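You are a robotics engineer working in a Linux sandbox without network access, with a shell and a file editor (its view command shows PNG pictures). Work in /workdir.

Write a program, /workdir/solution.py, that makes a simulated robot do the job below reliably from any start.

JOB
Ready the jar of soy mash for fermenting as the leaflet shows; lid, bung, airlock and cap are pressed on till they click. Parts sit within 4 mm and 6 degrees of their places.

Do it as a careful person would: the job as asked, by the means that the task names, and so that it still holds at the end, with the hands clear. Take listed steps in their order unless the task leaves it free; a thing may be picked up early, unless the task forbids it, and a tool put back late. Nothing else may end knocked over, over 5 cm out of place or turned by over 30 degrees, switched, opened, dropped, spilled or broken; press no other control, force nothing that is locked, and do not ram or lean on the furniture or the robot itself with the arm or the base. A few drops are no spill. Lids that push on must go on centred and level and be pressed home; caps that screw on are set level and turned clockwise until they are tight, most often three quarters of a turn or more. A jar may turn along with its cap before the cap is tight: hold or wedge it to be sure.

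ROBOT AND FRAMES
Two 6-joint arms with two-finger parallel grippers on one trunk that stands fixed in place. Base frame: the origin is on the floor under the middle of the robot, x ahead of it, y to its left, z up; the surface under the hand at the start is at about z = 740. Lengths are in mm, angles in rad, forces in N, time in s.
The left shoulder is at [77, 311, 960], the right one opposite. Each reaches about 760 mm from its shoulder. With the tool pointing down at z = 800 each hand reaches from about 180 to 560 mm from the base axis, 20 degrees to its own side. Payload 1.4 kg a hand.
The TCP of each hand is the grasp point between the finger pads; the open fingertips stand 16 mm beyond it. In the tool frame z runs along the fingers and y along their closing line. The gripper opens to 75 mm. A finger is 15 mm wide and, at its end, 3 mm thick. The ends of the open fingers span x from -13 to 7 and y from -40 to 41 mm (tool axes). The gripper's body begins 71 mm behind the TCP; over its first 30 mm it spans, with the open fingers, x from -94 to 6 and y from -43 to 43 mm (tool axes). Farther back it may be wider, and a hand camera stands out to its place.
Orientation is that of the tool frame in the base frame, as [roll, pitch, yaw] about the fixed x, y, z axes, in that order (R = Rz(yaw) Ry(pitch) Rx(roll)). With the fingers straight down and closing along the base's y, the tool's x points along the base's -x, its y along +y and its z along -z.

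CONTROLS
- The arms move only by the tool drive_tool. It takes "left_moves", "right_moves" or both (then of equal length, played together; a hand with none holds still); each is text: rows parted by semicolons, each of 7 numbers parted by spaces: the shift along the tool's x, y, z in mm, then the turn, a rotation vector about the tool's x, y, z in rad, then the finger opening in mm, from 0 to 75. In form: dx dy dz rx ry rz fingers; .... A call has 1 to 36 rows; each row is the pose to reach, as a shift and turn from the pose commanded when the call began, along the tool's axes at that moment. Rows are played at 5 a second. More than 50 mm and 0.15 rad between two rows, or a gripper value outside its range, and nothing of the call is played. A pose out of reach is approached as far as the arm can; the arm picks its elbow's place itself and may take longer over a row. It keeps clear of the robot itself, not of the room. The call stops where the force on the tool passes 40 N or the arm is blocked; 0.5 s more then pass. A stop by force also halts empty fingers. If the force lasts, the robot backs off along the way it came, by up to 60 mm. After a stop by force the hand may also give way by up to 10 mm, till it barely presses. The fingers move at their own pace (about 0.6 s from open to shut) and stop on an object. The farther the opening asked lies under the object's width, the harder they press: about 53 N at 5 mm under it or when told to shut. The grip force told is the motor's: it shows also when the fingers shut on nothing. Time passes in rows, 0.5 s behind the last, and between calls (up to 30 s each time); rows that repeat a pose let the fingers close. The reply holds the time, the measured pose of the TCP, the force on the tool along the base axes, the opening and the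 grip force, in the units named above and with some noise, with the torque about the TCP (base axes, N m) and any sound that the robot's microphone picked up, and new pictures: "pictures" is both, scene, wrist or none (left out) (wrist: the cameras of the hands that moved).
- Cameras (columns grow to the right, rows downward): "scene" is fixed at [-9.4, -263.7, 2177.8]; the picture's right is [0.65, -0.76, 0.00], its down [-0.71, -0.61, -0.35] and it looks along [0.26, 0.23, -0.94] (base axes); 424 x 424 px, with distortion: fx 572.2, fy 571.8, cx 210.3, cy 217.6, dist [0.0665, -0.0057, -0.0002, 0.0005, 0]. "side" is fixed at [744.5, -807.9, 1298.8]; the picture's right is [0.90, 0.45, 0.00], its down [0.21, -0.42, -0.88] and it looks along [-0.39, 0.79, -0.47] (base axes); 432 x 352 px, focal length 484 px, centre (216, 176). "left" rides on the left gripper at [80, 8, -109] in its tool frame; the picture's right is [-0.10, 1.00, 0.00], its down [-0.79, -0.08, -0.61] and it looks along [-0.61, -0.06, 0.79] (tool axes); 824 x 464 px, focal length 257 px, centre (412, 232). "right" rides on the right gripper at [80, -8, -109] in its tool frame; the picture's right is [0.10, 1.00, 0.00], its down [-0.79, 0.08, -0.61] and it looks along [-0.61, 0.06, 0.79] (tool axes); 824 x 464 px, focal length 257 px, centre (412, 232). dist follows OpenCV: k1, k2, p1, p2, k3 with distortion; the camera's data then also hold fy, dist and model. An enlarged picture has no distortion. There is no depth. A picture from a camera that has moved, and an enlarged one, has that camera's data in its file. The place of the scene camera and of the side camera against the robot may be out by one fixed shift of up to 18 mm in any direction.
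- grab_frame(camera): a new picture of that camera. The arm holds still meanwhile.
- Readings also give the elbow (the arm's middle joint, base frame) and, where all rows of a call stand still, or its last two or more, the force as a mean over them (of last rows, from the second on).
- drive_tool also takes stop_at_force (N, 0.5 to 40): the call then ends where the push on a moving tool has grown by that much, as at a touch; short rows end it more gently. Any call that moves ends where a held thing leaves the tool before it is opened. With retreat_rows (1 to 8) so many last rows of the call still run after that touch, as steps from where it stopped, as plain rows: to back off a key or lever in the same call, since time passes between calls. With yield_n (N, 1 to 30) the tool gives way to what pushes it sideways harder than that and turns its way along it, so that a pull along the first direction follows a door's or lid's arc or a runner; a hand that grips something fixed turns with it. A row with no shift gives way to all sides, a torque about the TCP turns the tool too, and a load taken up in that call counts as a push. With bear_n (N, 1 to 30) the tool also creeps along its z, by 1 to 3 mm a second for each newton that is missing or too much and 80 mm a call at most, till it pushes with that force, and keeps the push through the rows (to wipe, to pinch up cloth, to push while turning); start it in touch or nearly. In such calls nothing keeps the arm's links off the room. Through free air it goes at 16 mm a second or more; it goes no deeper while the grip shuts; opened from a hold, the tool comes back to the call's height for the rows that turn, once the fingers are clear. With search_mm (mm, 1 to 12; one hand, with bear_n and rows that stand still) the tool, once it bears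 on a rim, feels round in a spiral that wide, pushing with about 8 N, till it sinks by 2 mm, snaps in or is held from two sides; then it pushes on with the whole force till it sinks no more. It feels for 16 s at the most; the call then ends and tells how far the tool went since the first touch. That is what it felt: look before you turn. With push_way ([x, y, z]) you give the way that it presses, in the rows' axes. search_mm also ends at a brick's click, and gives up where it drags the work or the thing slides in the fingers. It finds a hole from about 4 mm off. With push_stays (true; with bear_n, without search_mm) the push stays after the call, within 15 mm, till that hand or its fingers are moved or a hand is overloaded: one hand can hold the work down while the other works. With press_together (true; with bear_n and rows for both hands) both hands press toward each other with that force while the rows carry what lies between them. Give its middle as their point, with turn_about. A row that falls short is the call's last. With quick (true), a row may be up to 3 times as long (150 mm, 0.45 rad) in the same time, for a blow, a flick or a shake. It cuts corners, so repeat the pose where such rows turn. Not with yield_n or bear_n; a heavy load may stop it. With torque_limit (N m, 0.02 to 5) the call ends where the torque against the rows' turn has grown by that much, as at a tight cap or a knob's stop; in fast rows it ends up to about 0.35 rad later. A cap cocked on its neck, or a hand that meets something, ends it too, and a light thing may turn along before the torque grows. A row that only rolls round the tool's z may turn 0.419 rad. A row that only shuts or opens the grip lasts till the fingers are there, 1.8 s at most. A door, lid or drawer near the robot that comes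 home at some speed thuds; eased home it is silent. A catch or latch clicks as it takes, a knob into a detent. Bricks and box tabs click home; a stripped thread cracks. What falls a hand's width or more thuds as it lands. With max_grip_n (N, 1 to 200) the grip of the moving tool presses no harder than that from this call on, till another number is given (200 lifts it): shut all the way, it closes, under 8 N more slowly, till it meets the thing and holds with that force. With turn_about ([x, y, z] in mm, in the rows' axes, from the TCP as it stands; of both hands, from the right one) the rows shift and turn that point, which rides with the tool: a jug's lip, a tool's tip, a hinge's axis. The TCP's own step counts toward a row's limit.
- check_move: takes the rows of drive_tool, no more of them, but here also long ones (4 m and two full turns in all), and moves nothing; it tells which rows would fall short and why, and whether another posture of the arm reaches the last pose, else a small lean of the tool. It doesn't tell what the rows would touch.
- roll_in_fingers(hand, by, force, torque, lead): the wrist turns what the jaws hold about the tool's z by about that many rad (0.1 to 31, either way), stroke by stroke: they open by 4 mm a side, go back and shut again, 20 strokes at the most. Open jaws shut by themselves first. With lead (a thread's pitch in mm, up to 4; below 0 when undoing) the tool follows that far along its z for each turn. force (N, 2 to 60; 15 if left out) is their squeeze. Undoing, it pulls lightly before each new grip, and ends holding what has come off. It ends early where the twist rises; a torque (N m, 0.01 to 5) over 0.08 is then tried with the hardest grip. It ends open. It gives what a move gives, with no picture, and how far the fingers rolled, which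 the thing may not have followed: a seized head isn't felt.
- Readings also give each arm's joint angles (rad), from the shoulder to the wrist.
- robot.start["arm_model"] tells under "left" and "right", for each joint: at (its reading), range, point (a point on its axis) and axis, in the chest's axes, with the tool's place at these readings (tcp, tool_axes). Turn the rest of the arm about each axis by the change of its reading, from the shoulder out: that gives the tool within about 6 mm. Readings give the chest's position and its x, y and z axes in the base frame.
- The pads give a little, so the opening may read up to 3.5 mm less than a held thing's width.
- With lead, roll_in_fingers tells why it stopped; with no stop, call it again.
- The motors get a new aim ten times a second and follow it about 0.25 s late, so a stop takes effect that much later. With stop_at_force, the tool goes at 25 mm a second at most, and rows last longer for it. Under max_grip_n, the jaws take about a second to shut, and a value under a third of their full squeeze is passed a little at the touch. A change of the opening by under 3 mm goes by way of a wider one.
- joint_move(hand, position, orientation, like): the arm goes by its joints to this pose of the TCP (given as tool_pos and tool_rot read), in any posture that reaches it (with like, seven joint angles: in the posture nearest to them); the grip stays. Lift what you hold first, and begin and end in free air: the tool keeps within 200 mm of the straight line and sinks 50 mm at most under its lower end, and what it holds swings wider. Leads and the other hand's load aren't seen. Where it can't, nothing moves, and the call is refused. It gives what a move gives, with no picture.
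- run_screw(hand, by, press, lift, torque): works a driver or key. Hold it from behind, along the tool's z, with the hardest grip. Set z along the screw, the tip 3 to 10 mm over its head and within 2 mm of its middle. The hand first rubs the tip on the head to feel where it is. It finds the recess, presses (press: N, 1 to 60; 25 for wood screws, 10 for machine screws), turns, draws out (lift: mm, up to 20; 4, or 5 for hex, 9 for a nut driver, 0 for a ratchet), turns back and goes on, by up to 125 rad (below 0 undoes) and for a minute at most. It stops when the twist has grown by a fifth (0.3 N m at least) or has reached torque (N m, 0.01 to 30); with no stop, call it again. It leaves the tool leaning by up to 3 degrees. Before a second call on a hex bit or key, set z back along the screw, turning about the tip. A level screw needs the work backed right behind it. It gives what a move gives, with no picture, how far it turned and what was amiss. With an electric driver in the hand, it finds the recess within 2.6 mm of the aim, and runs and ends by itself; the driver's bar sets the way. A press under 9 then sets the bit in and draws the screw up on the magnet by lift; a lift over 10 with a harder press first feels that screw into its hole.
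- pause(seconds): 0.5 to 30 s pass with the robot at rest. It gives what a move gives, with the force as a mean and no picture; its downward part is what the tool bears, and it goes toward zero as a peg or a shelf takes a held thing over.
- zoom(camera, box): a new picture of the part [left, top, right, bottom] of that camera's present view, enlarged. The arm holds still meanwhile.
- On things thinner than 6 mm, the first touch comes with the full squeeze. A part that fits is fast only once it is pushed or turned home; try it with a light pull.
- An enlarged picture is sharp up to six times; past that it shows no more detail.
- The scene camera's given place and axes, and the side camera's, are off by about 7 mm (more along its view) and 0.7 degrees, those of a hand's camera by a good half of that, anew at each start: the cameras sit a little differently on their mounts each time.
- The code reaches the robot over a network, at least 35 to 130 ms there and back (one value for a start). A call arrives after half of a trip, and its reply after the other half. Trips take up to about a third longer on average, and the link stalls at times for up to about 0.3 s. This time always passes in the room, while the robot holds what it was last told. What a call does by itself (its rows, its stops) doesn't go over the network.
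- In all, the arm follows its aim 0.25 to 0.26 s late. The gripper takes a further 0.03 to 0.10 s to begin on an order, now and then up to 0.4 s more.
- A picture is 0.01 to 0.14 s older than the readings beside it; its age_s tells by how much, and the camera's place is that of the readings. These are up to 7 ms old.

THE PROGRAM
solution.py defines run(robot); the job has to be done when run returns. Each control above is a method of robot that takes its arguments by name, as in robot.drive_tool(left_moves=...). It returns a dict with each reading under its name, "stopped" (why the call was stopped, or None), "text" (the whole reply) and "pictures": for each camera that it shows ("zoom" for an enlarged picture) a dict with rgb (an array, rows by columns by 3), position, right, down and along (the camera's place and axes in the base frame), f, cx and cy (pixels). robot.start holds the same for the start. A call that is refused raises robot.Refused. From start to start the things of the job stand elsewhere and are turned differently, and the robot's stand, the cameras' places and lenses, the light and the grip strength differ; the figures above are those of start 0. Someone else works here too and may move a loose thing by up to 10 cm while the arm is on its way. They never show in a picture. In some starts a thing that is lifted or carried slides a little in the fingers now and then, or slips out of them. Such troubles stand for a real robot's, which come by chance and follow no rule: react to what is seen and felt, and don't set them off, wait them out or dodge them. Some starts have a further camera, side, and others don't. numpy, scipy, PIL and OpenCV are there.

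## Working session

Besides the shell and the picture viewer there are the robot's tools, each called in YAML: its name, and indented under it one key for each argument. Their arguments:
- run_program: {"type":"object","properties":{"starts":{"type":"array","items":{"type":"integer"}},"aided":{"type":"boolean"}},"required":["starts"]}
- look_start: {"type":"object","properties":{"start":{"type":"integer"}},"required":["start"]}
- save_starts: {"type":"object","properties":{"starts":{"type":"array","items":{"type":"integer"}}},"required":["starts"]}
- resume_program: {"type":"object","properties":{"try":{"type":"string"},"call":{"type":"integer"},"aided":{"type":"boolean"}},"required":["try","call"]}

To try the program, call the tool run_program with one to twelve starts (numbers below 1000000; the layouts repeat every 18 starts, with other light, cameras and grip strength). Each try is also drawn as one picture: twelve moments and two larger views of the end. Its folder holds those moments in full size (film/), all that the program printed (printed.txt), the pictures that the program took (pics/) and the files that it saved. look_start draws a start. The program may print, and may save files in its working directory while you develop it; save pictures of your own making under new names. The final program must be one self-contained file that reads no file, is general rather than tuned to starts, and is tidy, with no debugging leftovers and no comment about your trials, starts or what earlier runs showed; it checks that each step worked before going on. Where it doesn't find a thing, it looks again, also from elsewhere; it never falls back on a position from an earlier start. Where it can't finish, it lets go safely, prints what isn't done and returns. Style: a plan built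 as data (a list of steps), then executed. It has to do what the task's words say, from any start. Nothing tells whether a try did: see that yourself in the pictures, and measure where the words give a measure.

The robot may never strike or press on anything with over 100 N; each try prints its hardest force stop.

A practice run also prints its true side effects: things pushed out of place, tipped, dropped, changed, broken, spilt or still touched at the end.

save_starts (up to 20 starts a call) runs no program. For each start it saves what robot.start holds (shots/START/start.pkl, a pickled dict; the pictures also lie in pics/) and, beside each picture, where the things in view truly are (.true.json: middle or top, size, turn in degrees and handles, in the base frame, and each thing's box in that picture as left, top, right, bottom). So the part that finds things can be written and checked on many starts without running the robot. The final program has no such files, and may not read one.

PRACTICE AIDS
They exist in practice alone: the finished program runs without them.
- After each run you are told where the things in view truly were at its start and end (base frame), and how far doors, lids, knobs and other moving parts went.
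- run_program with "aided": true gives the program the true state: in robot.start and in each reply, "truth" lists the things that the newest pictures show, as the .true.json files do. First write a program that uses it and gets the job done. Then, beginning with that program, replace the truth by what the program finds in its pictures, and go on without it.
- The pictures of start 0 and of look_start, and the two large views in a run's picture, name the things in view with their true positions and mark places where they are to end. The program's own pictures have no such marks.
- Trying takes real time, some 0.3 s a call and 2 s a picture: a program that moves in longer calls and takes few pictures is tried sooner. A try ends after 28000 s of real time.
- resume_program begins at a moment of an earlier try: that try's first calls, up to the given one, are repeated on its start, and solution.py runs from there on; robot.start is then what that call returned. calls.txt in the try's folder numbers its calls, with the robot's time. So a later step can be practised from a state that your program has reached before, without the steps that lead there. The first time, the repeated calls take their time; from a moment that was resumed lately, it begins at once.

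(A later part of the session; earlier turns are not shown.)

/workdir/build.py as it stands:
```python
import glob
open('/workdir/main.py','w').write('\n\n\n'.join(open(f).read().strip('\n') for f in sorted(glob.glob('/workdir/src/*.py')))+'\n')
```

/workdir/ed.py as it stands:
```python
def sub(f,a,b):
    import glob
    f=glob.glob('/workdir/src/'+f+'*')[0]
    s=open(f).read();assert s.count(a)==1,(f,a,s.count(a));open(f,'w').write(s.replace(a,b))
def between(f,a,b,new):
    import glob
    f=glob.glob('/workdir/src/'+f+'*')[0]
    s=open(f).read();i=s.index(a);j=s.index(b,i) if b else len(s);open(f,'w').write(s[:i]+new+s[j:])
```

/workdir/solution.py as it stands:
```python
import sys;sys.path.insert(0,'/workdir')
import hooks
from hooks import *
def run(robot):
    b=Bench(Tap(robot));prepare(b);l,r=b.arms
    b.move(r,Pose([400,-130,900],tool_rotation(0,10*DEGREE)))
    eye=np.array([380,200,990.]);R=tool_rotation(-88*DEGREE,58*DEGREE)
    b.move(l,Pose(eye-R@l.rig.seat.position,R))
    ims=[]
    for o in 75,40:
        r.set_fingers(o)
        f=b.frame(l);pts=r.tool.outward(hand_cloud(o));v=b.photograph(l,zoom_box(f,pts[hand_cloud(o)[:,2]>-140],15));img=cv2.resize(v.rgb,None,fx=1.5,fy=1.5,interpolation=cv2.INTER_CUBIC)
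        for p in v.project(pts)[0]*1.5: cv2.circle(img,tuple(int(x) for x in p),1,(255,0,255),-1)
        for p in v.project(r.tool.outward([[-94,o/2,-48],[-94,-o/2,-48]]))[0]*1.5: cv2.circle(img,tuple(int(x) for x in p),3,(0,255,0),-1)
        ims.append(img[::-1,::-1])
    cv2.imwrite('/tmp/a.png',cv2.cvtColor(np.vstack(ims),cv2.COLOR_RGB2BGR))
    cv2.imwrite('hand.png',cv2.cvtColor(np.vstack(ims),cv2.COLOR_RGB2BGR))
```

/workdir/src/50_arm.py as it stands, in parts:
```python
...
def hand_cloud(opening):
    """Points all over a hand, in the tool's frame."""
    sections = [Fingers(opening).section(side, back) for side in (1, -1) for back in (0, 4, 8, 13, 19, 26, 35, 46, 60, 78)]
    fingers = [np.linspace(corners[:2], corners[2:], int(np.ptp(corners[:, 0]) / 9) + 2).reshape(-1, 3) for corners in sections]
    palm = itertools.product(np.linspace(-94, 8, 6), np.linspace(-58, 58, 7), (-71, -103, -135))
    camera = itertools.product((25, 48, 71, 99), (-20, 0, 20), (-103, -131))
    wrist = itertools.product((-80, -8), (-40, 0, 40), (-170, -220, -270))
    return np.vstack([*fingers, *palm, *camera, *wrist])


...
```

```bash
cd /workdir; cat src/25_shapes.py src/35_world.py; cat hooks.py; cat ev.sh tr.sh seg.sh
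```

```text
# ---------------------------------------------------------------------------------- the things and the plan

def tube(inner, outer, low, high):
    return [(inner, low), (outer, low), (outer, high), (inner, high)]


@dataclass
class Colour:
    """A colour against the table's: the logarithms of red to green, blue to green and brightness."""

    mean: tuple
    spread: tuple

    def likeness(self, tints):
        return (1 / (1 + (((tints - np.float32(self.mean)) / np.float32(self.spread)) ** 2).sum(-1) ** 2))


@dataclass
class Site:
    """Where the fingers take a part: at a height on its axis, or so far aside of it; and how wide it is there."""

    height: float
    width: float
    aside: float = 0.0
    cost: float = 0.0


@dataclass(eq=False)
class Thing:
    """A thing on the table; rests lists the tilts, in degrees, at which it can lie there."""

    name: str
    shape: Shape
    colour: Colour
    weight: float = 0.0
    sites: tuple = ()
    rests: tuple = (0,)


@dataclass
class Press:
    """How a part is pressed till it clicks: at which height on it, with the fingers how far apart, and the forces to try."""

    height: float
    span: float
    forces: tuple


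@dataclass
class Step:
    """Puts a part on the axis of its base. The heights are those of the part's foot over the base's foot."""

    part: Thing
    base: Thing
    entry: float  # where it could first touch
    seat: float  # where it is home
    slide: float = 0.0  # how far above its seat it may be let go
    press: Press = None  # for a part that clicks home

    def __str__(self):
        return f"fit the {self.part.name} to the {self.base.name}"

    @property
    def depth(self):
        """How far the part must be led in."""
        return self.entry - self.seat - self.slide


CLOTH = Colour((0, 0, -0.05), (0.06, 0.06, 0.6))
WOOD = Colour((0.19, -0.14, 0.15), (0.14, 0.12, 0.4))
WHITE = Colour((0.14, 0.08, 0.3), (0.09, 0.09, 0.35))
BROWN = Colour((0.5, -0.35, -0.6), (0.3, 0.25, 0.5))
GREY = Colour((0.155, 0.025, -0.03), (0.07, 0.06, 0.3))

JAR = Thing("jar", Shape(tube(53.2, 54, 63, 73), tube(0, 49.7, 4.5, 67.5)), Colour((0.38, -0.13, -0.4), (0.3, 0.25, 0.5)))
GLASS = Shape([(0, 0), (54, 0), (54, 100.5), (46.5, 100.5), (46.5, 120), (43, 120), (43, 67.5), (0, 67.5)])
TOWER = Shape(tube(0, 30, -70, 22))  # the room left round the capped airlock, which a light knock unlatches
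SLEEVE = Thing("sleeve", Shape(tube(2.8, 8, 10, 75.5)), Colour((0.1, 0.05, 0.1), (0.15, 0.12, 0.6)))
SLEEVE_OFFSET = 79.2
LOW_POST = Thing("low post", Shape(tube(5, 12, 0, 20)), BROWN)
HIGH_POST = Thing("high post", Shape(tube(3, 10, 0, 40)), BROWN)
PLATE = Thing("pressing plate", Shape([(0, 0), (39.5, 0), (41.5, 2), (41.5, 5), (6, 5), (6, 46), (5, 47), (0, 47)]),
              WHITE, 0.36, (Site(39, 12),))
WEIGHTS = [Thing(name, Shape([(6.9, 0), (27, 0), (27, 16), (7.9, 16), (6.9, 15)]), GREY, 0.77, (Site(15, 54),))
           for name in ("first weight", "second weight")]
RING = Thing("sealing ring", Shape([(49, 0), (53.8, 0), (53.8, 9), (48, 9), (48, 1)]),
             Colour((0.75, -0.53, -0.4), (0.3, 0.22, 0.5)), 0.2, (Site(11.5, 6, 51), Site(11.5, 6, -51)))
LID = Thing("lid", Shape([(10.3, 10), (47.5, 10), (47.5, 0), (52.5, 0), (52.5, 14), (25, 14), (25, 30), (11.1, 30), (10.3, 29.2)]),
            WHITE, 0.85, (Site(25, 50),))
BUNG = Thing("bung", Shape([(4.9, 0), (9.2, 0), (10, 0.8), (10, 11), (15, 11), (15, 22), (5.5, 22), (4.9, 21.4)]),
             Colour((0.14, 0.08, -1.4), (0.15, 0.15, 0.7)), 0.1, (Site(21.5, 30), Site(17, 30, cost=1)), (0, 90, 180))
AIRLOCK = Thing("airlock", Shape([(0, 0), (3.35, 0), (4.55, 1.2), (4.55, 20.6), (17, 20.6), (17, 66), (14, 66), (14, 24), (0, 24)],
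                                 clear=True),
                Colour((0.07, 0.09, -0.08), (0.09, 0.07, 0.35)), 0.18, (Site(50, 34), Site(42, 34, cost=1)), (0, 90, 180))
FLOAT = Thing("float", Shape([(0, 0), (11, 0), (11, 27), (10, 28), (0, 28)]),
              Colour((-0.55, -0.4, -0.1), (0.38, 0.25, 0.6)), 0.05, (Site(25, 22), Site(17, 22, cost=1)), (0, 90))
CAP = Thing("cap", Shape([(0, 10), (17.5, 10), (17.5, 0), (21, 0), (21, 13), (20, 14), (0, 14)]),
            Colour((1.15, -0.08, -0.9), (0.55, 0.25, 0.7)), 0.1, (Site(11.5, 42), Site(7, 42, cost=1)), (0, 90, 180))
THERMOMETER = Thing("thermometer", Shape([(0, 0), (1, 0), (2.5, 3.5), (2.5, 54), (15, 54), (16, 55), (16, 66.2), (15, 67.2), (0, 67.2)]),
                    Colour((0.14, 0.05, -0.1), (0.09, 0.1, 0.9)), 0.25, (Site(60.5, 32), Site(40, 5, cost=2), Site(28, 5, cost=3)), (76, 90, 180))

PLAN = [
    Step(PLATE, JAR, entry=120, seat=65.5, slide=8),
    Step(WEIGHTS[0], PLATE, entry=47, seat=5, slide=28),
    Step(WEIGHTS[1], PLATE, entry=47, seat=21, slide=16),
    Step(RING, JAR, entry=120, seat=100.5, slide=19),
    Step(LID, JAR, entry=120, seat=110, slide=2, press=Press(30, 30, (11, 16, 20, 24))),
    Step(BUNG, LID, entry=30, seat=20, slide=4, press=Press(22, 16, (4, 7, 11, 16))),
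    Step(AIRLOCK, BUNG, entry=22, seat=2, slide=8, press=Press(56, 0, (2.5, 4, 6, 9))),
    Step(FLOAT, AIRLOCK, entry=66, seat=30, slide=30),
    Step(CAP, AIRLOCK, entry=66, seat=56, slide=5, press=Press(14, 0, (2.5, 4, 6, 9))),
    Step(THERMOMETER, SLEEVE, entry=75.5, seat=21.5, slide=36),
]
class Landmark:
    """A body at rest, with what was believed of its pose before any picture measured it."""

    def __init__(self, pose, sideways=20.0, height=5.0, tilt=0.3):
        self.pose = self.belief = pose
        self.spread = np.array([sideways, sideways, height, tilt, tilt, tilt])


class Calibration:
    """Estimates the rigs' unknowns, each picture's own error and the landmarks' poses from all sightings."""

    def __init__(self, rigs):
        self.rigs, self.landmarks, self.sightings = rigs, [], {}
        self.adjust()

    @staticmethod
    def sensitivity(camera, effect, landmark):
        """How a landmark's pose before a camera changes with the rig's, the picture's and its own unknowns."""
        lever = np.eye(6)
        lever[:3, 3:] = -skew(landmark.pose.position - camera.position)
        return np.hstack([-lever @ effect, -lever, np.eye(6)])

    def uncertainty(self, view, landmark):
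        """The covariance of a landmark's pose as the camera of a view would see it."""
        owners = view.rig, view, landmark
        covariance = np.diag(np.concatenate([owner.spread for owner in owners]) ** 2)
        known = np.concatenate([[owner in self.slots] * len(owner.spread) for owner in owners])
        columns = np.concatenate([self.slots[owner] for owner in owners if owner in self.slots])
        covariance[np.ix_(known, known)] = self.covariance[np.ix_(columns, columns)]
        jacobian = self.sensitivity(*view.rig.camera(view.posture), landmark)
        return jacobian @ covariance @ jacobian.T

    def surprise(self, view, landmark, match):
        """The squared distance of a match from a landmark, in standard deviations."""
        error = misfit(landmark.pose, match.pose)
        return error @ np.linalg.solve(self.uncertainty(view, landmark) + match.covariance, error)

    def add(self, view, landmark, match):
        if landmark not in self.landmarks:
            self.landmarks.append(landmark)
        to_camera = np.kron(np.eye(2), view.pose.rotation.T)
        whitening = np.linalg.inv(np.linalg.cholesky(to_camera @ match.covariance @ to_camera.T))
        self.sightings.setdefault(view, []).append((landmark, view.pose.inverse() * match.pose, whitening))

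    def adjust(self):
        """Three Gauss-Newton steps, the later ones distrusting sightings that do not fit."""
        owners = [*self.rigs, *self.sightings, *self.landmarks]
        ends = np.cumsum([len(owner.spread) for owner in owners])
        self.slots = {owner: np.arange(end - len(owner.spread), end) for owner, end in zip(owners, ends)}
        spread = np.concatenate([owner.spread for owner in owners])
        for leniency in (1e4, 50.0, 20.0):
            pull = ([rig.usual - rig.values for rig in self.rigs] + [-view.values for view in self.sightings]
                    + [misfit(mark.pose, mark.belief) for mark in self.landmarks])
            normal, gradient = np.eye(len(spread)), np.concatenate(pull) / spread
            for view, sightings in self.sightings.items():
                camera, effect = view.rig.camera(view.posture)
                camera = camera.moved(view.values[:3], view.values[3:])
                to_camera = np.kron(np.eye(2), camera.rotation.T)
                for landmark, seen, whitening in sightings:
                    columns = np.concatenate([self.slots[owner] for owner in (view.rig, view, landmark)])
                    error = whitening @ to_camera @ misfit(landmark.pose, camera * seen)
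                    jacobian = whitening @ to_camera @ self.sensitivity(camera, effect, landmark) * spread[columns]
                    trust = 1 / (1 + error @ error / leniency)
                    normal[np.ix_(columns, columns)] += trust * jacobian.T @ jacobian
                    gradient[columns] += trust * jacobian.T @ error
            step = np.linalg.solve(normal, gradient) * spread
            for owner in [*self.rigs, *self.sightings]:
                owner.values = owner.values + step[self.slots[owner]]
            for landmark in self.landmarks:
                landmark.pose = landmark.pose.moved(*step[self.slots[landmark]].reshape(2, 3))
        self.covariance = np.linalg.inv(normal) * np.outer(spread, spread)
        for view in self.sightings:
            view.pose = view.rig.camera(view.posture)[0].moved(view.values[:3], view.values[3:])
"""dev harness: tracing, overlays, checkpoints"""
import os,sys,pickle,time,traceback,re,functools
os.environ['OMP_NUM_THREADS']='1'
import numpy as np,cv2
import main
from main import *
from ld import draw,TH,rough
np.set_printoptions(precision=1,suppress=True,linewidth=200)
cv2.setNumThreads(1)
class S: calls=0;truth={};t=0;pic=0;f=None;bench=None;views=[];t0=time.time();limit=1e9
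def say(*a):
    if S.f is None: S.f=open('trace.txt','w')
    print('[%d %.0f]'%(S.calls,S.t),*a,file=S.f,flush=True)
class Tap:
    def __init__(s,robot,start=None): s._r=robot;s.start=start or robot.start;s.Refused=robot.Refused;s.note(robot.start)
    def note(s,r):
        S.t=r.get('time_s',S.t)
        if r.get('truth'): S.truth=r['truth']
    def __getattr__(s,n):
        f=getattr(s._r,n)
        def g(**k):
            try: r=f(**k)
            except s.Refused as e: say('REFUSED',n,e);raise
            S.calls+=1;s.note(r);S.last=r
            ex=[l for l in r['text'].split('\n') if l.strip() and not re.match(r'\s*(time_s|left_|right_|chest|\(|picture|zoom)',l)]
            if r['stopped'] or (ex and n!='zoom' and any(w in r['text'] for w in('sound','click','thud','heard','short'))): say('CALL',n,r['stopped'],[e for e in ex if 'joints allow' not in e])
            return r
        return g
NAME={v:k for k,v in TH.items()};NAME[WEIGHTS[1]]='stoneware weight'
def truth_err(thing,pose):
    T=[t for t in S.truth if t['name']==NAME.get(thing)]
    if not T: return ''
    c=lambda t:(rough(t).at(thing.shape.height/2) if thing is JAR else np.array(t['centre']))
    t=min(T,key=lambda t:length(c(t)-pose.at(thing.shape.height/2)))
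    return 'vsTruth %s tilt %.1f/%.1f'%(pose.at(thing.shape.height/2)-c(t),pose.tilt/DEGREE,t['tilt'])
def wrap(owner,name,after=None,before=None):
    f=getattr(owner,name)
    @functools.wraps(f)
    def g(*a,**k):
        if before: before(*a,**k)
        r=f(*a,**k)
        if after: after(r,*a,**k)
        return r
    setattr(owner,name,g)
FITS=[]
def note_fit(m,bench,view,thing,guess): FITS.append((view,thing,guess,m,list(view.screens)))
for _n in 'sight','sight_loose':
    def _mk(f):
        def g(bench,view,thing):
            guess=bench.marks[thing].pose;m=f(bench,view,thing);note_fit(m,bench,view,thing,guess);return m
        return g
    setattr(Bench,_n,_mk(getattr(Bench,_n)))
def after_photo(v,*a): S.view=v;S.rgb=v.rgb
wrap(Bench,'photograph',after_photo)
def after_look(found,bench,arm,wanted=(),*a,**k):
    v=S.view;v.rgb=S.rgb;img=v.rgb.copy();S.pic+=1;nm={t.shape:t for t in bench.marks};out=[]
    for view,t,guess,m,scr in FITS:
        view.screens=scr
        if t in found: draw(view,[(t.shape,bench.marks[t].pose)],img,sp=7)
        elif t in wanted: draw(view,[(t.shape,guess)],img,col=(0,0,255),sp=7)
        out.append('%s%s q%.2f'%('' if t in found else '!',t.name[-7:],m.quality)+(' d%s'%(bench.marks[t].pose.position-guess.position) if t in wanted else ''))
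    cv2.imwrite('L%03d.jpg'%S.pic,cv2.cvtColor(img[::-1,::-1],cv2.COLOR_RGB2BGR),[1,88])
    pickle.dump([dict(pic=dict(rgb=cv2.imencode('.png',v.rgb)[1],f=v.focal,c=v.centre),pose=v.pose)]+[dict(name=t.name,guess=g,match=m,screens=[(nm[b].name if b in nm else b if isinstance(b,Fingers) else 'PALM' if b is PALM else 'GLASS' if b is GLASS else 'CAM',p) for b,p in scr]) for _,t,g,m,scr in FITS],open('L%03d.pkl'%S.pic,'wb'))
    v.rgb=None
    say('look L%03d'%S.pic,arm.side[0],'; '.join(out));FITS.clear()
    for t in wanted:
        if t in found and S.last.get('truth') and arm.side==S.worker: say('      ',t.name[-7:],truth_err(t,bench.marks[t].pose))
S.worker=''
wrap(Bench,'look',after_look,lambda *a,**k:FITS.clear())
def desc(t): z=t.axis;return '%s az%.0f p%.0f'%(t.position.round(),np.arctan2(z[1],z[0])/DEGREE,np.arccos(np.clip(-z[2],-1,1))/DEGREE)
def after_plan(T,bench,step,*a,**k): S.worker=T.arm.side;say('plan',step.part.name,T.arm.side,'final' if T.final else 'STAGE','c%.1f h%.0f ph%.0f'%(T.cost,T.hold.site.height,T.hold.pitch/DEGREE),desc(T.pick),'->',desc(T.place))
wrap(main,'plan_transfer',after_plan)
wrap(Arm,'set_fingers',lambda r,arm,o,**k:say('fingers %.0f -> %.1f'%(o,arm.width),'tool',arm.tool.position,'F',arm.force))
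def before_press(arm,*a): S.z=arm.tool.position
wrap(Arm,'press',lambda r,arm,f,*a:say('press',f,'moved',arm.tool.position-S.z,'F',arm.force,'clicked',arm.clicked),before_press)
def before_settle(*a,**k): S.c0=S.calls
KF=[]
def before_kick(arm,aim,step): S.kj=arm.joints.copy();S.kk=arm.kicks.copy()
def after_kick(r,arm,aim,step):
    if not KF: KF.append(open('kicks.txt','w'))
    print(S.calls,arm.side[0],arm.load.name[-6:].strip() if arm.load else '-',*(step*1e3).round(1),'|',*((arm.joints-S.kj)*1e3).round(1),'|',*(S.kk[(step>0).astype(int),np.arange(6)]*1e3).round(1),file=KF[0],flush=True)
wrap(Arm,'kick',after_kick,before_kick)
wrap(Arm,'comes_loose',lambda r,arm:say('comes_loose',r,arm.tool.position-S.z),lambda arm:before_press(arm,0))
wrap(Arm,'settle',lambda r,arm,goal,point=np.zeros(3),*a,**k:say('settle n=%d'%(S.calls-S.c0),(arm.tool*Pose(point)).step_to(goal*Pose(point))*[1,1,1,57,57,57]),before_settle)
def rel(bench,step,h): return misfit(over_base(bench,step,h),bench.pose(step.part))*[1,1,1,57,57,57]
wrap(main,'watch',lambda r,bench,arm,step,*a,**k:say('   held-vs-entry',rel(bench,step,step.entry)[:5]))
wrap(main,'lower',lambda r,bench,arm,step:say('lower',r,'vs seat',rel(bench,step,step.seat)[:5],'F',arm.force))
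wrap(main,'check',lambda r,bench,arm,step,*a:say('CHECK',step.part.name,a,r,rel(bench,step,step.seat)[:5] if step.part in bench.marks else 'unseen'))
wrap(Arm,'dip',lambda r,arm,d,*a:say('dip %.1f'%d,'moved',arm.tool.position-S.z,'F',arm.force),before_press)
def after_survey(r,bench,survey):
    v=survey.view;img=v.rgb.copy();scr=v.screens;v.screens=[];draw(v,[(t.shape,bench.pose(t)) for t in bench.marks],img);S.pic+=1;v.screens=scr
    cv2.imwrite('S%03d.jpg'%S.pic,cv2.cvtColor(img,cv2.COLOR_RGB2BGR),[1,85]);pickle.dump(dict(rgb=cv2.imencode('.png',v.rgb)[1],f=v.focal,c=v.centre,pose=v.pose,truth=S.truth,done=len(bench.done),marks={t.name:bench.pose(t) for t in bench.marks}),open('S%03d.pkl'%S.pic,'wb'))
    say('survey S%03d'%S.pic,'missing',[t.name for t in bench.SEARCH_ORDER+[JAR,SLEEVE] if t not in bench.marks])
wrap(Bench,'search',after_survey)
wrap(Bench,'jar_in_place',lambda r,b:say('jar_in_place',r))
def after_cal(r,bench):
    S.truth=bench.robot.start.get('truth',[])
    for t,m in bench.marks.items():
        if t in NAME: say('   ',t.name[-8:],truth_err(t,m.pose))
wrap(Bench,'calibrate',after_cal)
_init=Setback.__init__
def sb(self,*a):
    say('SETBACK',*a);Exception.__init__(self,*a)
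    if time.time()-S.t0>S.limit: raise KeyboardInterrupt
Setback.__init__=sb
SHARED={id(o):n for n,o in [*vars(main).items(),*[('WEIGHTS[%d]'%i,w) for i,w in enumerate(WEIGHTS)],*[('PLAN[%d]'%i,w) for i,w in enumerate(PLAN)]] if isinstance(o,(Thing,Shape,Step))}
SHARED.update({id(eval(n).shape):n+'.shape' for n in list(SHARED.values()) if isinstance(eval(n),Thing)})
class P(pickle.Pickler):
    def persistent_id(s,o):
        if isinstance(o,Tap): return 'ROBOT'
        if isinstance(o,np.ndarray) and o.ndim>=2 and o.size>100000: return 'np.zeros((2,2,3))'
        return SHARED.get(id(o))
def checkpoint(bench,step):
    n=len(bench.done);say('=== STEP',n,step.part.name,'real %.0f cpu %.0f'%(time.time()-S.t0,time.process_time()))
    if not os.path.exists('ck%d.pkl'%n):
        with open('ck%d.pkl'%n,'wb') as f: pickle.dump((S.calls,S.pic,bench.robot.start),f);P(f).dump(bench)
    if n>=S.stop: raise KeyboardInterrupt
wrap(main,'fit',before=checkpoint)
def restore(path,robot):
    with open(path,'rb') as f:
        S.calls,S.pic,start=pickle.load(f);ROBOT=Tap(robot,start)
        class U(pickle.Unpickler):
            def persistent_load(s,n): return ROBOT if n=='ROBOT' else eval(n)
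        b=U(f).load()
        for a in b.arms: a.rig.chain=a.chain=Chain(start,a.side)
        b.suspect=None;b.arms[0].partner,b.arms[1].partner=b.arms[::-1]
        for a in b.arms: a.misses=0;a.lookouts=[Pose([x,y*a.outward,940],tool_rotation(az*a.outward*DEGREE,p*DEGREE)) for x,y,az,p in ((420,330,0,12),(340,260,15,30),(420,170,-35,28))]
        b.adjust()
        return b
def go(robot,resume=None,stop=99,limit=3000):
    S.stop=stop;S.limit=limit
    try:
        if resume:
            b=restore(resume,robot);carry_out(b,PLAN[len(b.done):]);report(b,persist(b,finish))
        else: main.run(Tap(robot))
    except KeyboardInterrupt: pass
    except Exception: say(traceback.format_exc());print(traceback.format_exc()[-300:])
    say('END real %.0f cpu %.0f'%(time.time()-S.t0,time.process_time()))
#!/bin/bash
# ev.sh run : key events
grep -E "=== STEP|SETBACK|heard|CHECK.*False|lower False|END|Traceback|REFUSED" /workdir/runs/$1/trace.txt | sed -E "s/CALL drive_tool //; s/=== STEP/S/; s/ cpu [0-9]+//" | cut -c1-${2:-90} | tr '\n' '|' ; echo
#!/bin/bash
# tr.sh run from to [width]
sed -n "/=== STEP $2 /,/=== STEP $3 \|Traceback/p" /workdir/runs/$1/trace.txt | grep -v "vsTruth" | cut -c1-${4:-130}
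#!/bin/bash
# seg.sh run fromcall tocall [width]
awk -v a=$2 -v b=$3 '{n=substr($1,2)+0; if(n>=a&&n<=b) print}' /workdir/runs/$1/trace.txt | grep -v vsTruth | cut -c1-${4:-170}
```

```bash
cd /workdir; grep -n "class Fingers" -A42 src/20_vision.py; ls runs | tail -30
```

```text
103:class Fingers:
104-    """The two fingers at some opening, as wedges in the tool's frame."""
105-
106-    FACES = np.array([[1, 0, 0], [0, 0, 1], [0, 0, -1], [-1, 0, 1.1], [0, -1, 0], [0, 1, 0.3]])
107-
108-    def __init__(self, opening):
109-        self.opening = opening
110-
111-    def section(self, side, back):
112-        """The four corners of one finger's cross-section, so far back from its tip."""
113-        return np.array([[x, side * (self.opening / 2 + y), 16 - back]
114-                         for x in (6, -2 - 0.95 * back) for y in (0, 3 + 0.27 * back)])
115-
116-    def hides(self, eye, points):
117-        """Which points lie behind a finger, or close enough to it to be confused with its edge."""
118-        bounds = np.array([7.5, 17.5, 80, 21.5, 1 - self.opening / 2, 9.3 + self.opening / 2])
119-        hidden = np.zeros(len(points), bool)
120-        for mirror in ([1, 1, 1], [1, -1, 1]):
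121-            faces = self.FACES * mirror
122-            rate = (points - eye) @ faces.T
123-            share = (bounds - faces @ eye) / np.where(rate == 0, 1e-9, rate)
124-            hidden |= np.where(rate < 0, share, 0).max(1) < np.where(rate >= 0, share, 1).min(1).clip(max=1)
125-        return hidden
126-
127-
128-class View:
129-    """A picture with its camera's best known pose, and the (body, pose) pairs that may hide things in it."""
130-
131-    def __init__(self, picture, rig, posture=None):
132-        self.rgb = np.asarray(picture["rgb"])
133-        self.size = np.array(self.rgb.shape[1::-1])
134-        self.focal = picture["f"]
135-        self.centre = np.array([picture["cx"], picture["cy"]]) - 0.5
136-        self.rig, self.posture = rig, posture
137-        self.values, self.spread = np.zeros(6), rig.UNSTEADINESS
138-        self.pose = rig.camera(posture)[0]
139-        self.screens = []
140-
141-    def project(self, points):
142-        local = self.pose.inward(points)
143-        depth = np.maximum(local[..., 2], 1e-3)
144-        return local[..., :2] / depth[..., None] * self.focal + self.centre, depth
145-
034_start144
034_start145
034_start149
034_start151
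034_start152
034_start154
035_start154
036_start165
036_start175
037_start181
037_start183
037_start186
037_start188
037_start190
037_start194
038_start190
039_start190
040_start190
041_start190
042_start190
043_start190
044_start183
044_start190
045_start181
045_start182
045_start183
045_start186
045_start190
045_start192
046_start183
```

View /workdir/runs/046_start183/hand.png

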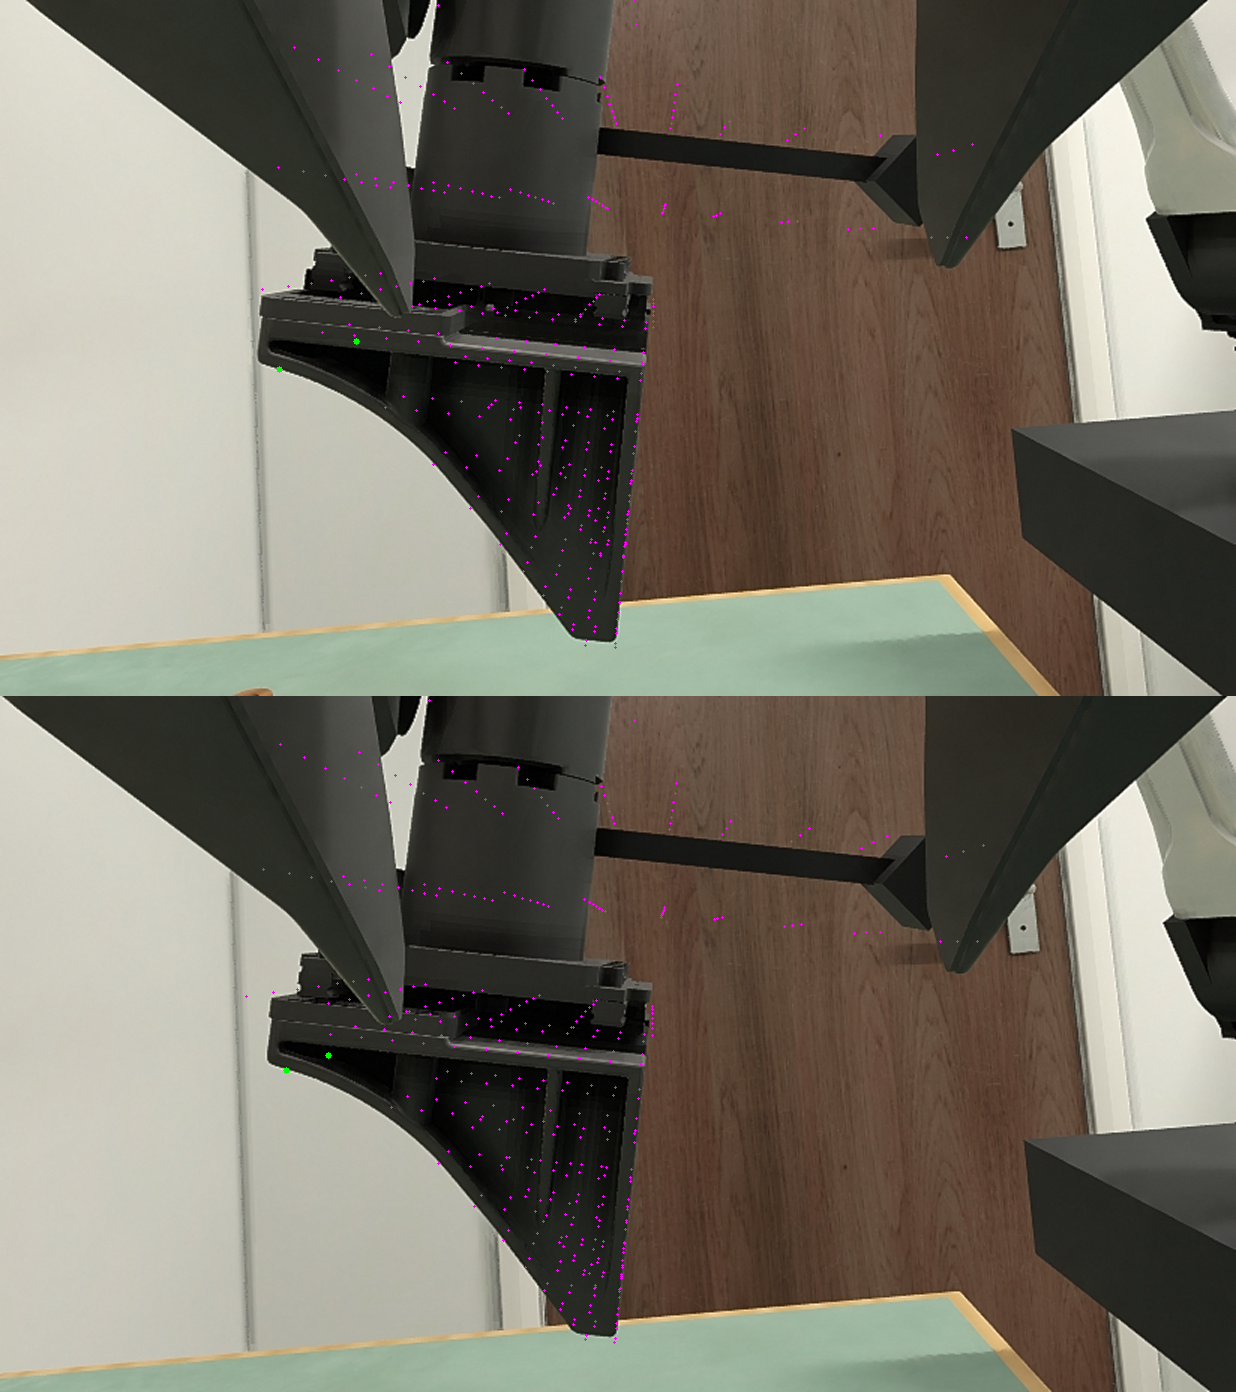

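```bash
cd /workdir; cat > /tmp/e.py <<'EOF'
from ed import *
sub('50','''    palm = itertools.product(np.linspace(-94, 8, 6)''','''    heels = [(x, side * (opening / 2 + y), z) for x, z in ((-66, -42), (-80, -46), (-96, -49), (-96, -60))
             for side in (1, -1) for y in (0, 12)]
    palm = itertools.product(np.linspace(-94, 8, 6)''')
sub('50','np.vstack([*fingers, *palm, *camera, *wrist])','np.vstack([*fingers, *heels, *palm, *camera, *wrist])')
EOF
PYTHONPATH=/workdir python3 /tmp/e.py; python3 build.py; ls runs | head -40; cat ld.py | head -30
```

```text
002_start0
003_start0
004_start0
004_start6
005_start1
005_start17
005_start2
005_start9
006_start1
006_start17
006_start2
006_start9
007_start0
008_start0
009_start0
010_start0
011_start0
012_start2
013_start2
014_start2
015_start2
016_start2
017_start2
018_start2
019_start100
019_start104
020_start108
020_start110
020_start112
020_start114
020_start115
020_start120
020_start125
021_start110
022_start110
022_start111
023_start110
023_start111
023_start116
023_start119
import os
os.environ['OMP_NUM_THREADS']='1'
import pickle,glob,sys,time,numpy as np,cv2
from PIL import Image
np.set_printoptions(precision=2,suppress=True,linewidth=170)
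def log(run): return pickle.load(open(glob.glob(f'/workdir/runs/{run}*/log.pkl')[0],'rb'))
def sheet(ims,out='/tmp/a.png',cols=2,scale=1,rot=True):
    ims=[cv2.resize(np.ascontiguousarray(i[::-1,::-1] if rot else i),None,fx=scale,fy=scale,interpolation=cv2.INTER_AREA if scale<1 else cv2.INTER_CUBIC) for i in ims]
    h=max(i.shape[0] for i in ims);w=max(i.shape[1] for i in ims)
    M=np.zeros((h*((len(ims)+cols-1)//cols),w*cols,3),np.uint8)
    for k,i in enumerate(ims): M[h*(k//cols):h*(k//cols)+i.shape[0],w*(k%cols):w*(k%cols)+i.shape[1]]=i
    Image.fromarray(M).save(out)
def draw(view,pairs,img=None,col=(255,0,255),sp=5):
    img=view.rgb.copy() if img is None else img
    for shape,pose in pairs:
        _,px,_,w=view.edges(shape,pose,sp)
        for p,ww in zip(px,w): cv2.circle(img,tuple(np.round(p*16).astype(int).tolist()),10,col if ww>.3 else (0,255,255),-1,cv2.LINE_AA,4)
    return img
def crop(view,img,point,half,size=300):
    c=view.project(np.asarray(point,float))[0];h=half/view.grain(np.asarray(point,float));k=size/2/h
    return cv2.warpAffine(img,np.array([[k,0,size/2-k*c[0]],[0,k,size/2-k*c[1]]]),(size,size),flags=cv2.INTER_CUBIC)
from main import *
TH={'mash jar':JAR,'pressing plate':PLATE,'stoneware weight':WEIGHTS[0],'sealing ring':RING,'jar lid':LID,'bored bung':BUNG,'airlock':AIRLOCK,'airlock float':FLOAT,'airlock cap':CAP,'dial thermometer':THERMOMETER}
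SH={k:v.shape for k,v in TH.items()}
def rough(t):
    c=np.array(t['centre'],float);sh=SH[t['name']]
    if t['name']=='mash jar': return Pose(np.r_[(c-16.5*heading(t['yaw']*DEGREE))[:2],740])
    if t['tilt']>170: return Pose.along(c+UP*sh.height/2,-UP)
    return Pose(c-UP*sh.height/2)
```

```bash
cd /workdir; (timeout 550 python3 t11.py 020_start108 020_start114 020_start112 > /tmp/p1.txt 2>&1 &) ; timeout 550 python3 t11.py 020_start110 020_start115 020_start125 019_start100 > /tmp/p2.txt 2>&1; sleep 15; cat /tmp/p1.txt /tmp/p2.txt | grep -E "survey|meter|bung|cannot|no |Error|airlock" | cut -c1-150
```

```text
020_start108 survey 32s []
bung     r F c1.4 h22/0 ph  36 az  43 p 36  | az  36 p 36  W [462. 170. 944.] az -80 p 40  6.7 1.6 1.4
airlock  r F c0.8 h50/0 ph  36 az   5 p 36  | az  36 p 36  W [436. 161. 956.] az -70 p 40  4.8 1.1 1.2
rmometer r s c16.0 h28/0 ph -90 az -36 p  4  | az 180 p  0  W [280. 450. 990.] az   0 p  0  37.0 0.9 0.1
rmometer r F c8.8 h60/0 ph  78 az 114 p 13  | az  96 p 78  W [480. 127. 905.] az -50 p 30  2.6 2.2 1.1
020_start114 survey 22s []
bung     r s c10.5 h17/0 ph -78 az   3 p 12  | az -90 p 12  W [280. 450. 990.] az   0 p  0  33.3 0.5 0.1
bung     r F c3.4 h22/0 ph  60 az -95 p 30  | az  36 p 60  W [470. 146. 944.] az -80 p 40  2.4 1.8 1.0
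airlock  r F c0.6 h50/0 ph  36 az   4 p 36  | az  36 p 36  W [444. 138. 956.] az -70 p 40  3.5 0.9 1.1
rmometer r s c9.6 h60/0 ph 126 az  20 p 33  | az  90 p 50  W [280. 450. 990.] az   0 p  0  40.7 1.6 0.1
rmometer r F c1.7 h60/0 ph  42 az -88 p 34  | az  72 p 42  W [384. -33. 879.] az -20 p 40  2.0 1.1 1.0
020_start112 survey 21s []
bung     r F c1.1 h22/0 ph  36 az  -9 p 36  | az  24 p 36  W [521. 112. 944.] az -80 p 40  3.9 1.5 0.5
airlock  r F c0.6 h50/0 ph  42 az  -9 p 42  | az  24 p 42  W [495. 103. 956.] az -70 p 40  3.2 1.5 0.8
rmometer r F c3.2 h60/0 ph  60 az -75 p 31  | az  48 p 60  W [416. -24. 880.] az -40 p 40  3.2 1.7 1.0
020_start110 survey 33s []
bung     r F c2.1 h22/0 ph  36 az  13 p 36  | az  36 p 36  W [474. 221. 945.] az -80 p 40  4.4 1.7 1.3
airlock  r F c1.6 h50/0 ph  42 az   4 p 43  | az  36 p 42  W [448. 212. 957.] az -70 p 40  4.4 1.4 1.1
rmometer r F c1.8 h60/0 ph  48 az 155 p 29  | az  60 p 48  W [383.  62. 880.] az -30 p 40  2.8 1.4 2.0
020_start115 survey 31s []
bung     r F c1.3 h22/0 ph  36 az  19 p 36  | az  36 p 36  W [481. 174. 944.] az -80 p 40  3.2 0.5 0.9
airlock  r F c1.0 h50/0 ph  36 az  -3 p 36  | az  36 p 36  W [456. 166. 956.] az -70 p 40  4.0 1.0 0.7
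rmometer r s c14.2 h60/0 ph -84 az -16 p  4  | az -90 p  8  W [280. 450. 990.] az   0 p  0  32.5 1.1 0.1
rmometer r F c7.0 h60/0 ph  60 az  98 p 16  | az -12 p 60  W [521. 256. 880.] az -90 p 40  3.3 2.4 1.0
020_start125 survey 23s []
bung     r F c2.1 h22/0 ph  36 az  -4 p 36  | az  36 p 36  W [476. 211. 944.] az -80 p 40  4.3 1.9 1.0
airlock  r F c1.4 h50/0 ph  42 az  -8 p 42  | az  36 p 42  W [450. 203. 956.] az -70 p 40  3.5 1.0 0.9
rmometer r s c8.9 h40/0 ph -78 az -17 p 14  | az  90 p  2  W [280. 450. 990.] az   0 p  0  41.8 1.3 0.1
rmometer r F c1.5 h60/0 ph  42 az -89 p 34  | az  60 p 42  W [376.  74. 880.] az -40 p 40  3.6 1.8 1.7
019_start100 survey 26s []
bung     r F c1.3 h22/0 ph  36 az  29 p 36  | az  36 p 36  W [470. 178. 945.] az -80 p 40  5.2 1.2 1.2
airlock  r F c0.9 h50/0 ph  36 az  -2 p 36  | az  36 p 36  W [445. 170. 957.] az -70 p 40  3.8 1.2 1.1
rmometer l s c12.8 h28/0 ph-126 az-107 p 54  | az  90 p 36  W [ 280. -450.  990.] az   0 p  0  60.4 6.8 0.0
rmometer l F c3.4 h60/0 ph  60 az -84 p 30  | az -60 p 60  W [332.  71. 898.] az  10 p 40  1.9 1.4 1.1
```

```bash
cd /workdir; cat dev_solution.py; cp dev_solution.py solution.py
```

```text
import sys,os
os.environ['OMP_NUM_THREADS']='1'
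sys.path.insert(0,'/workdir')
import hooks
def run(robot): hooks.go(robot)
```

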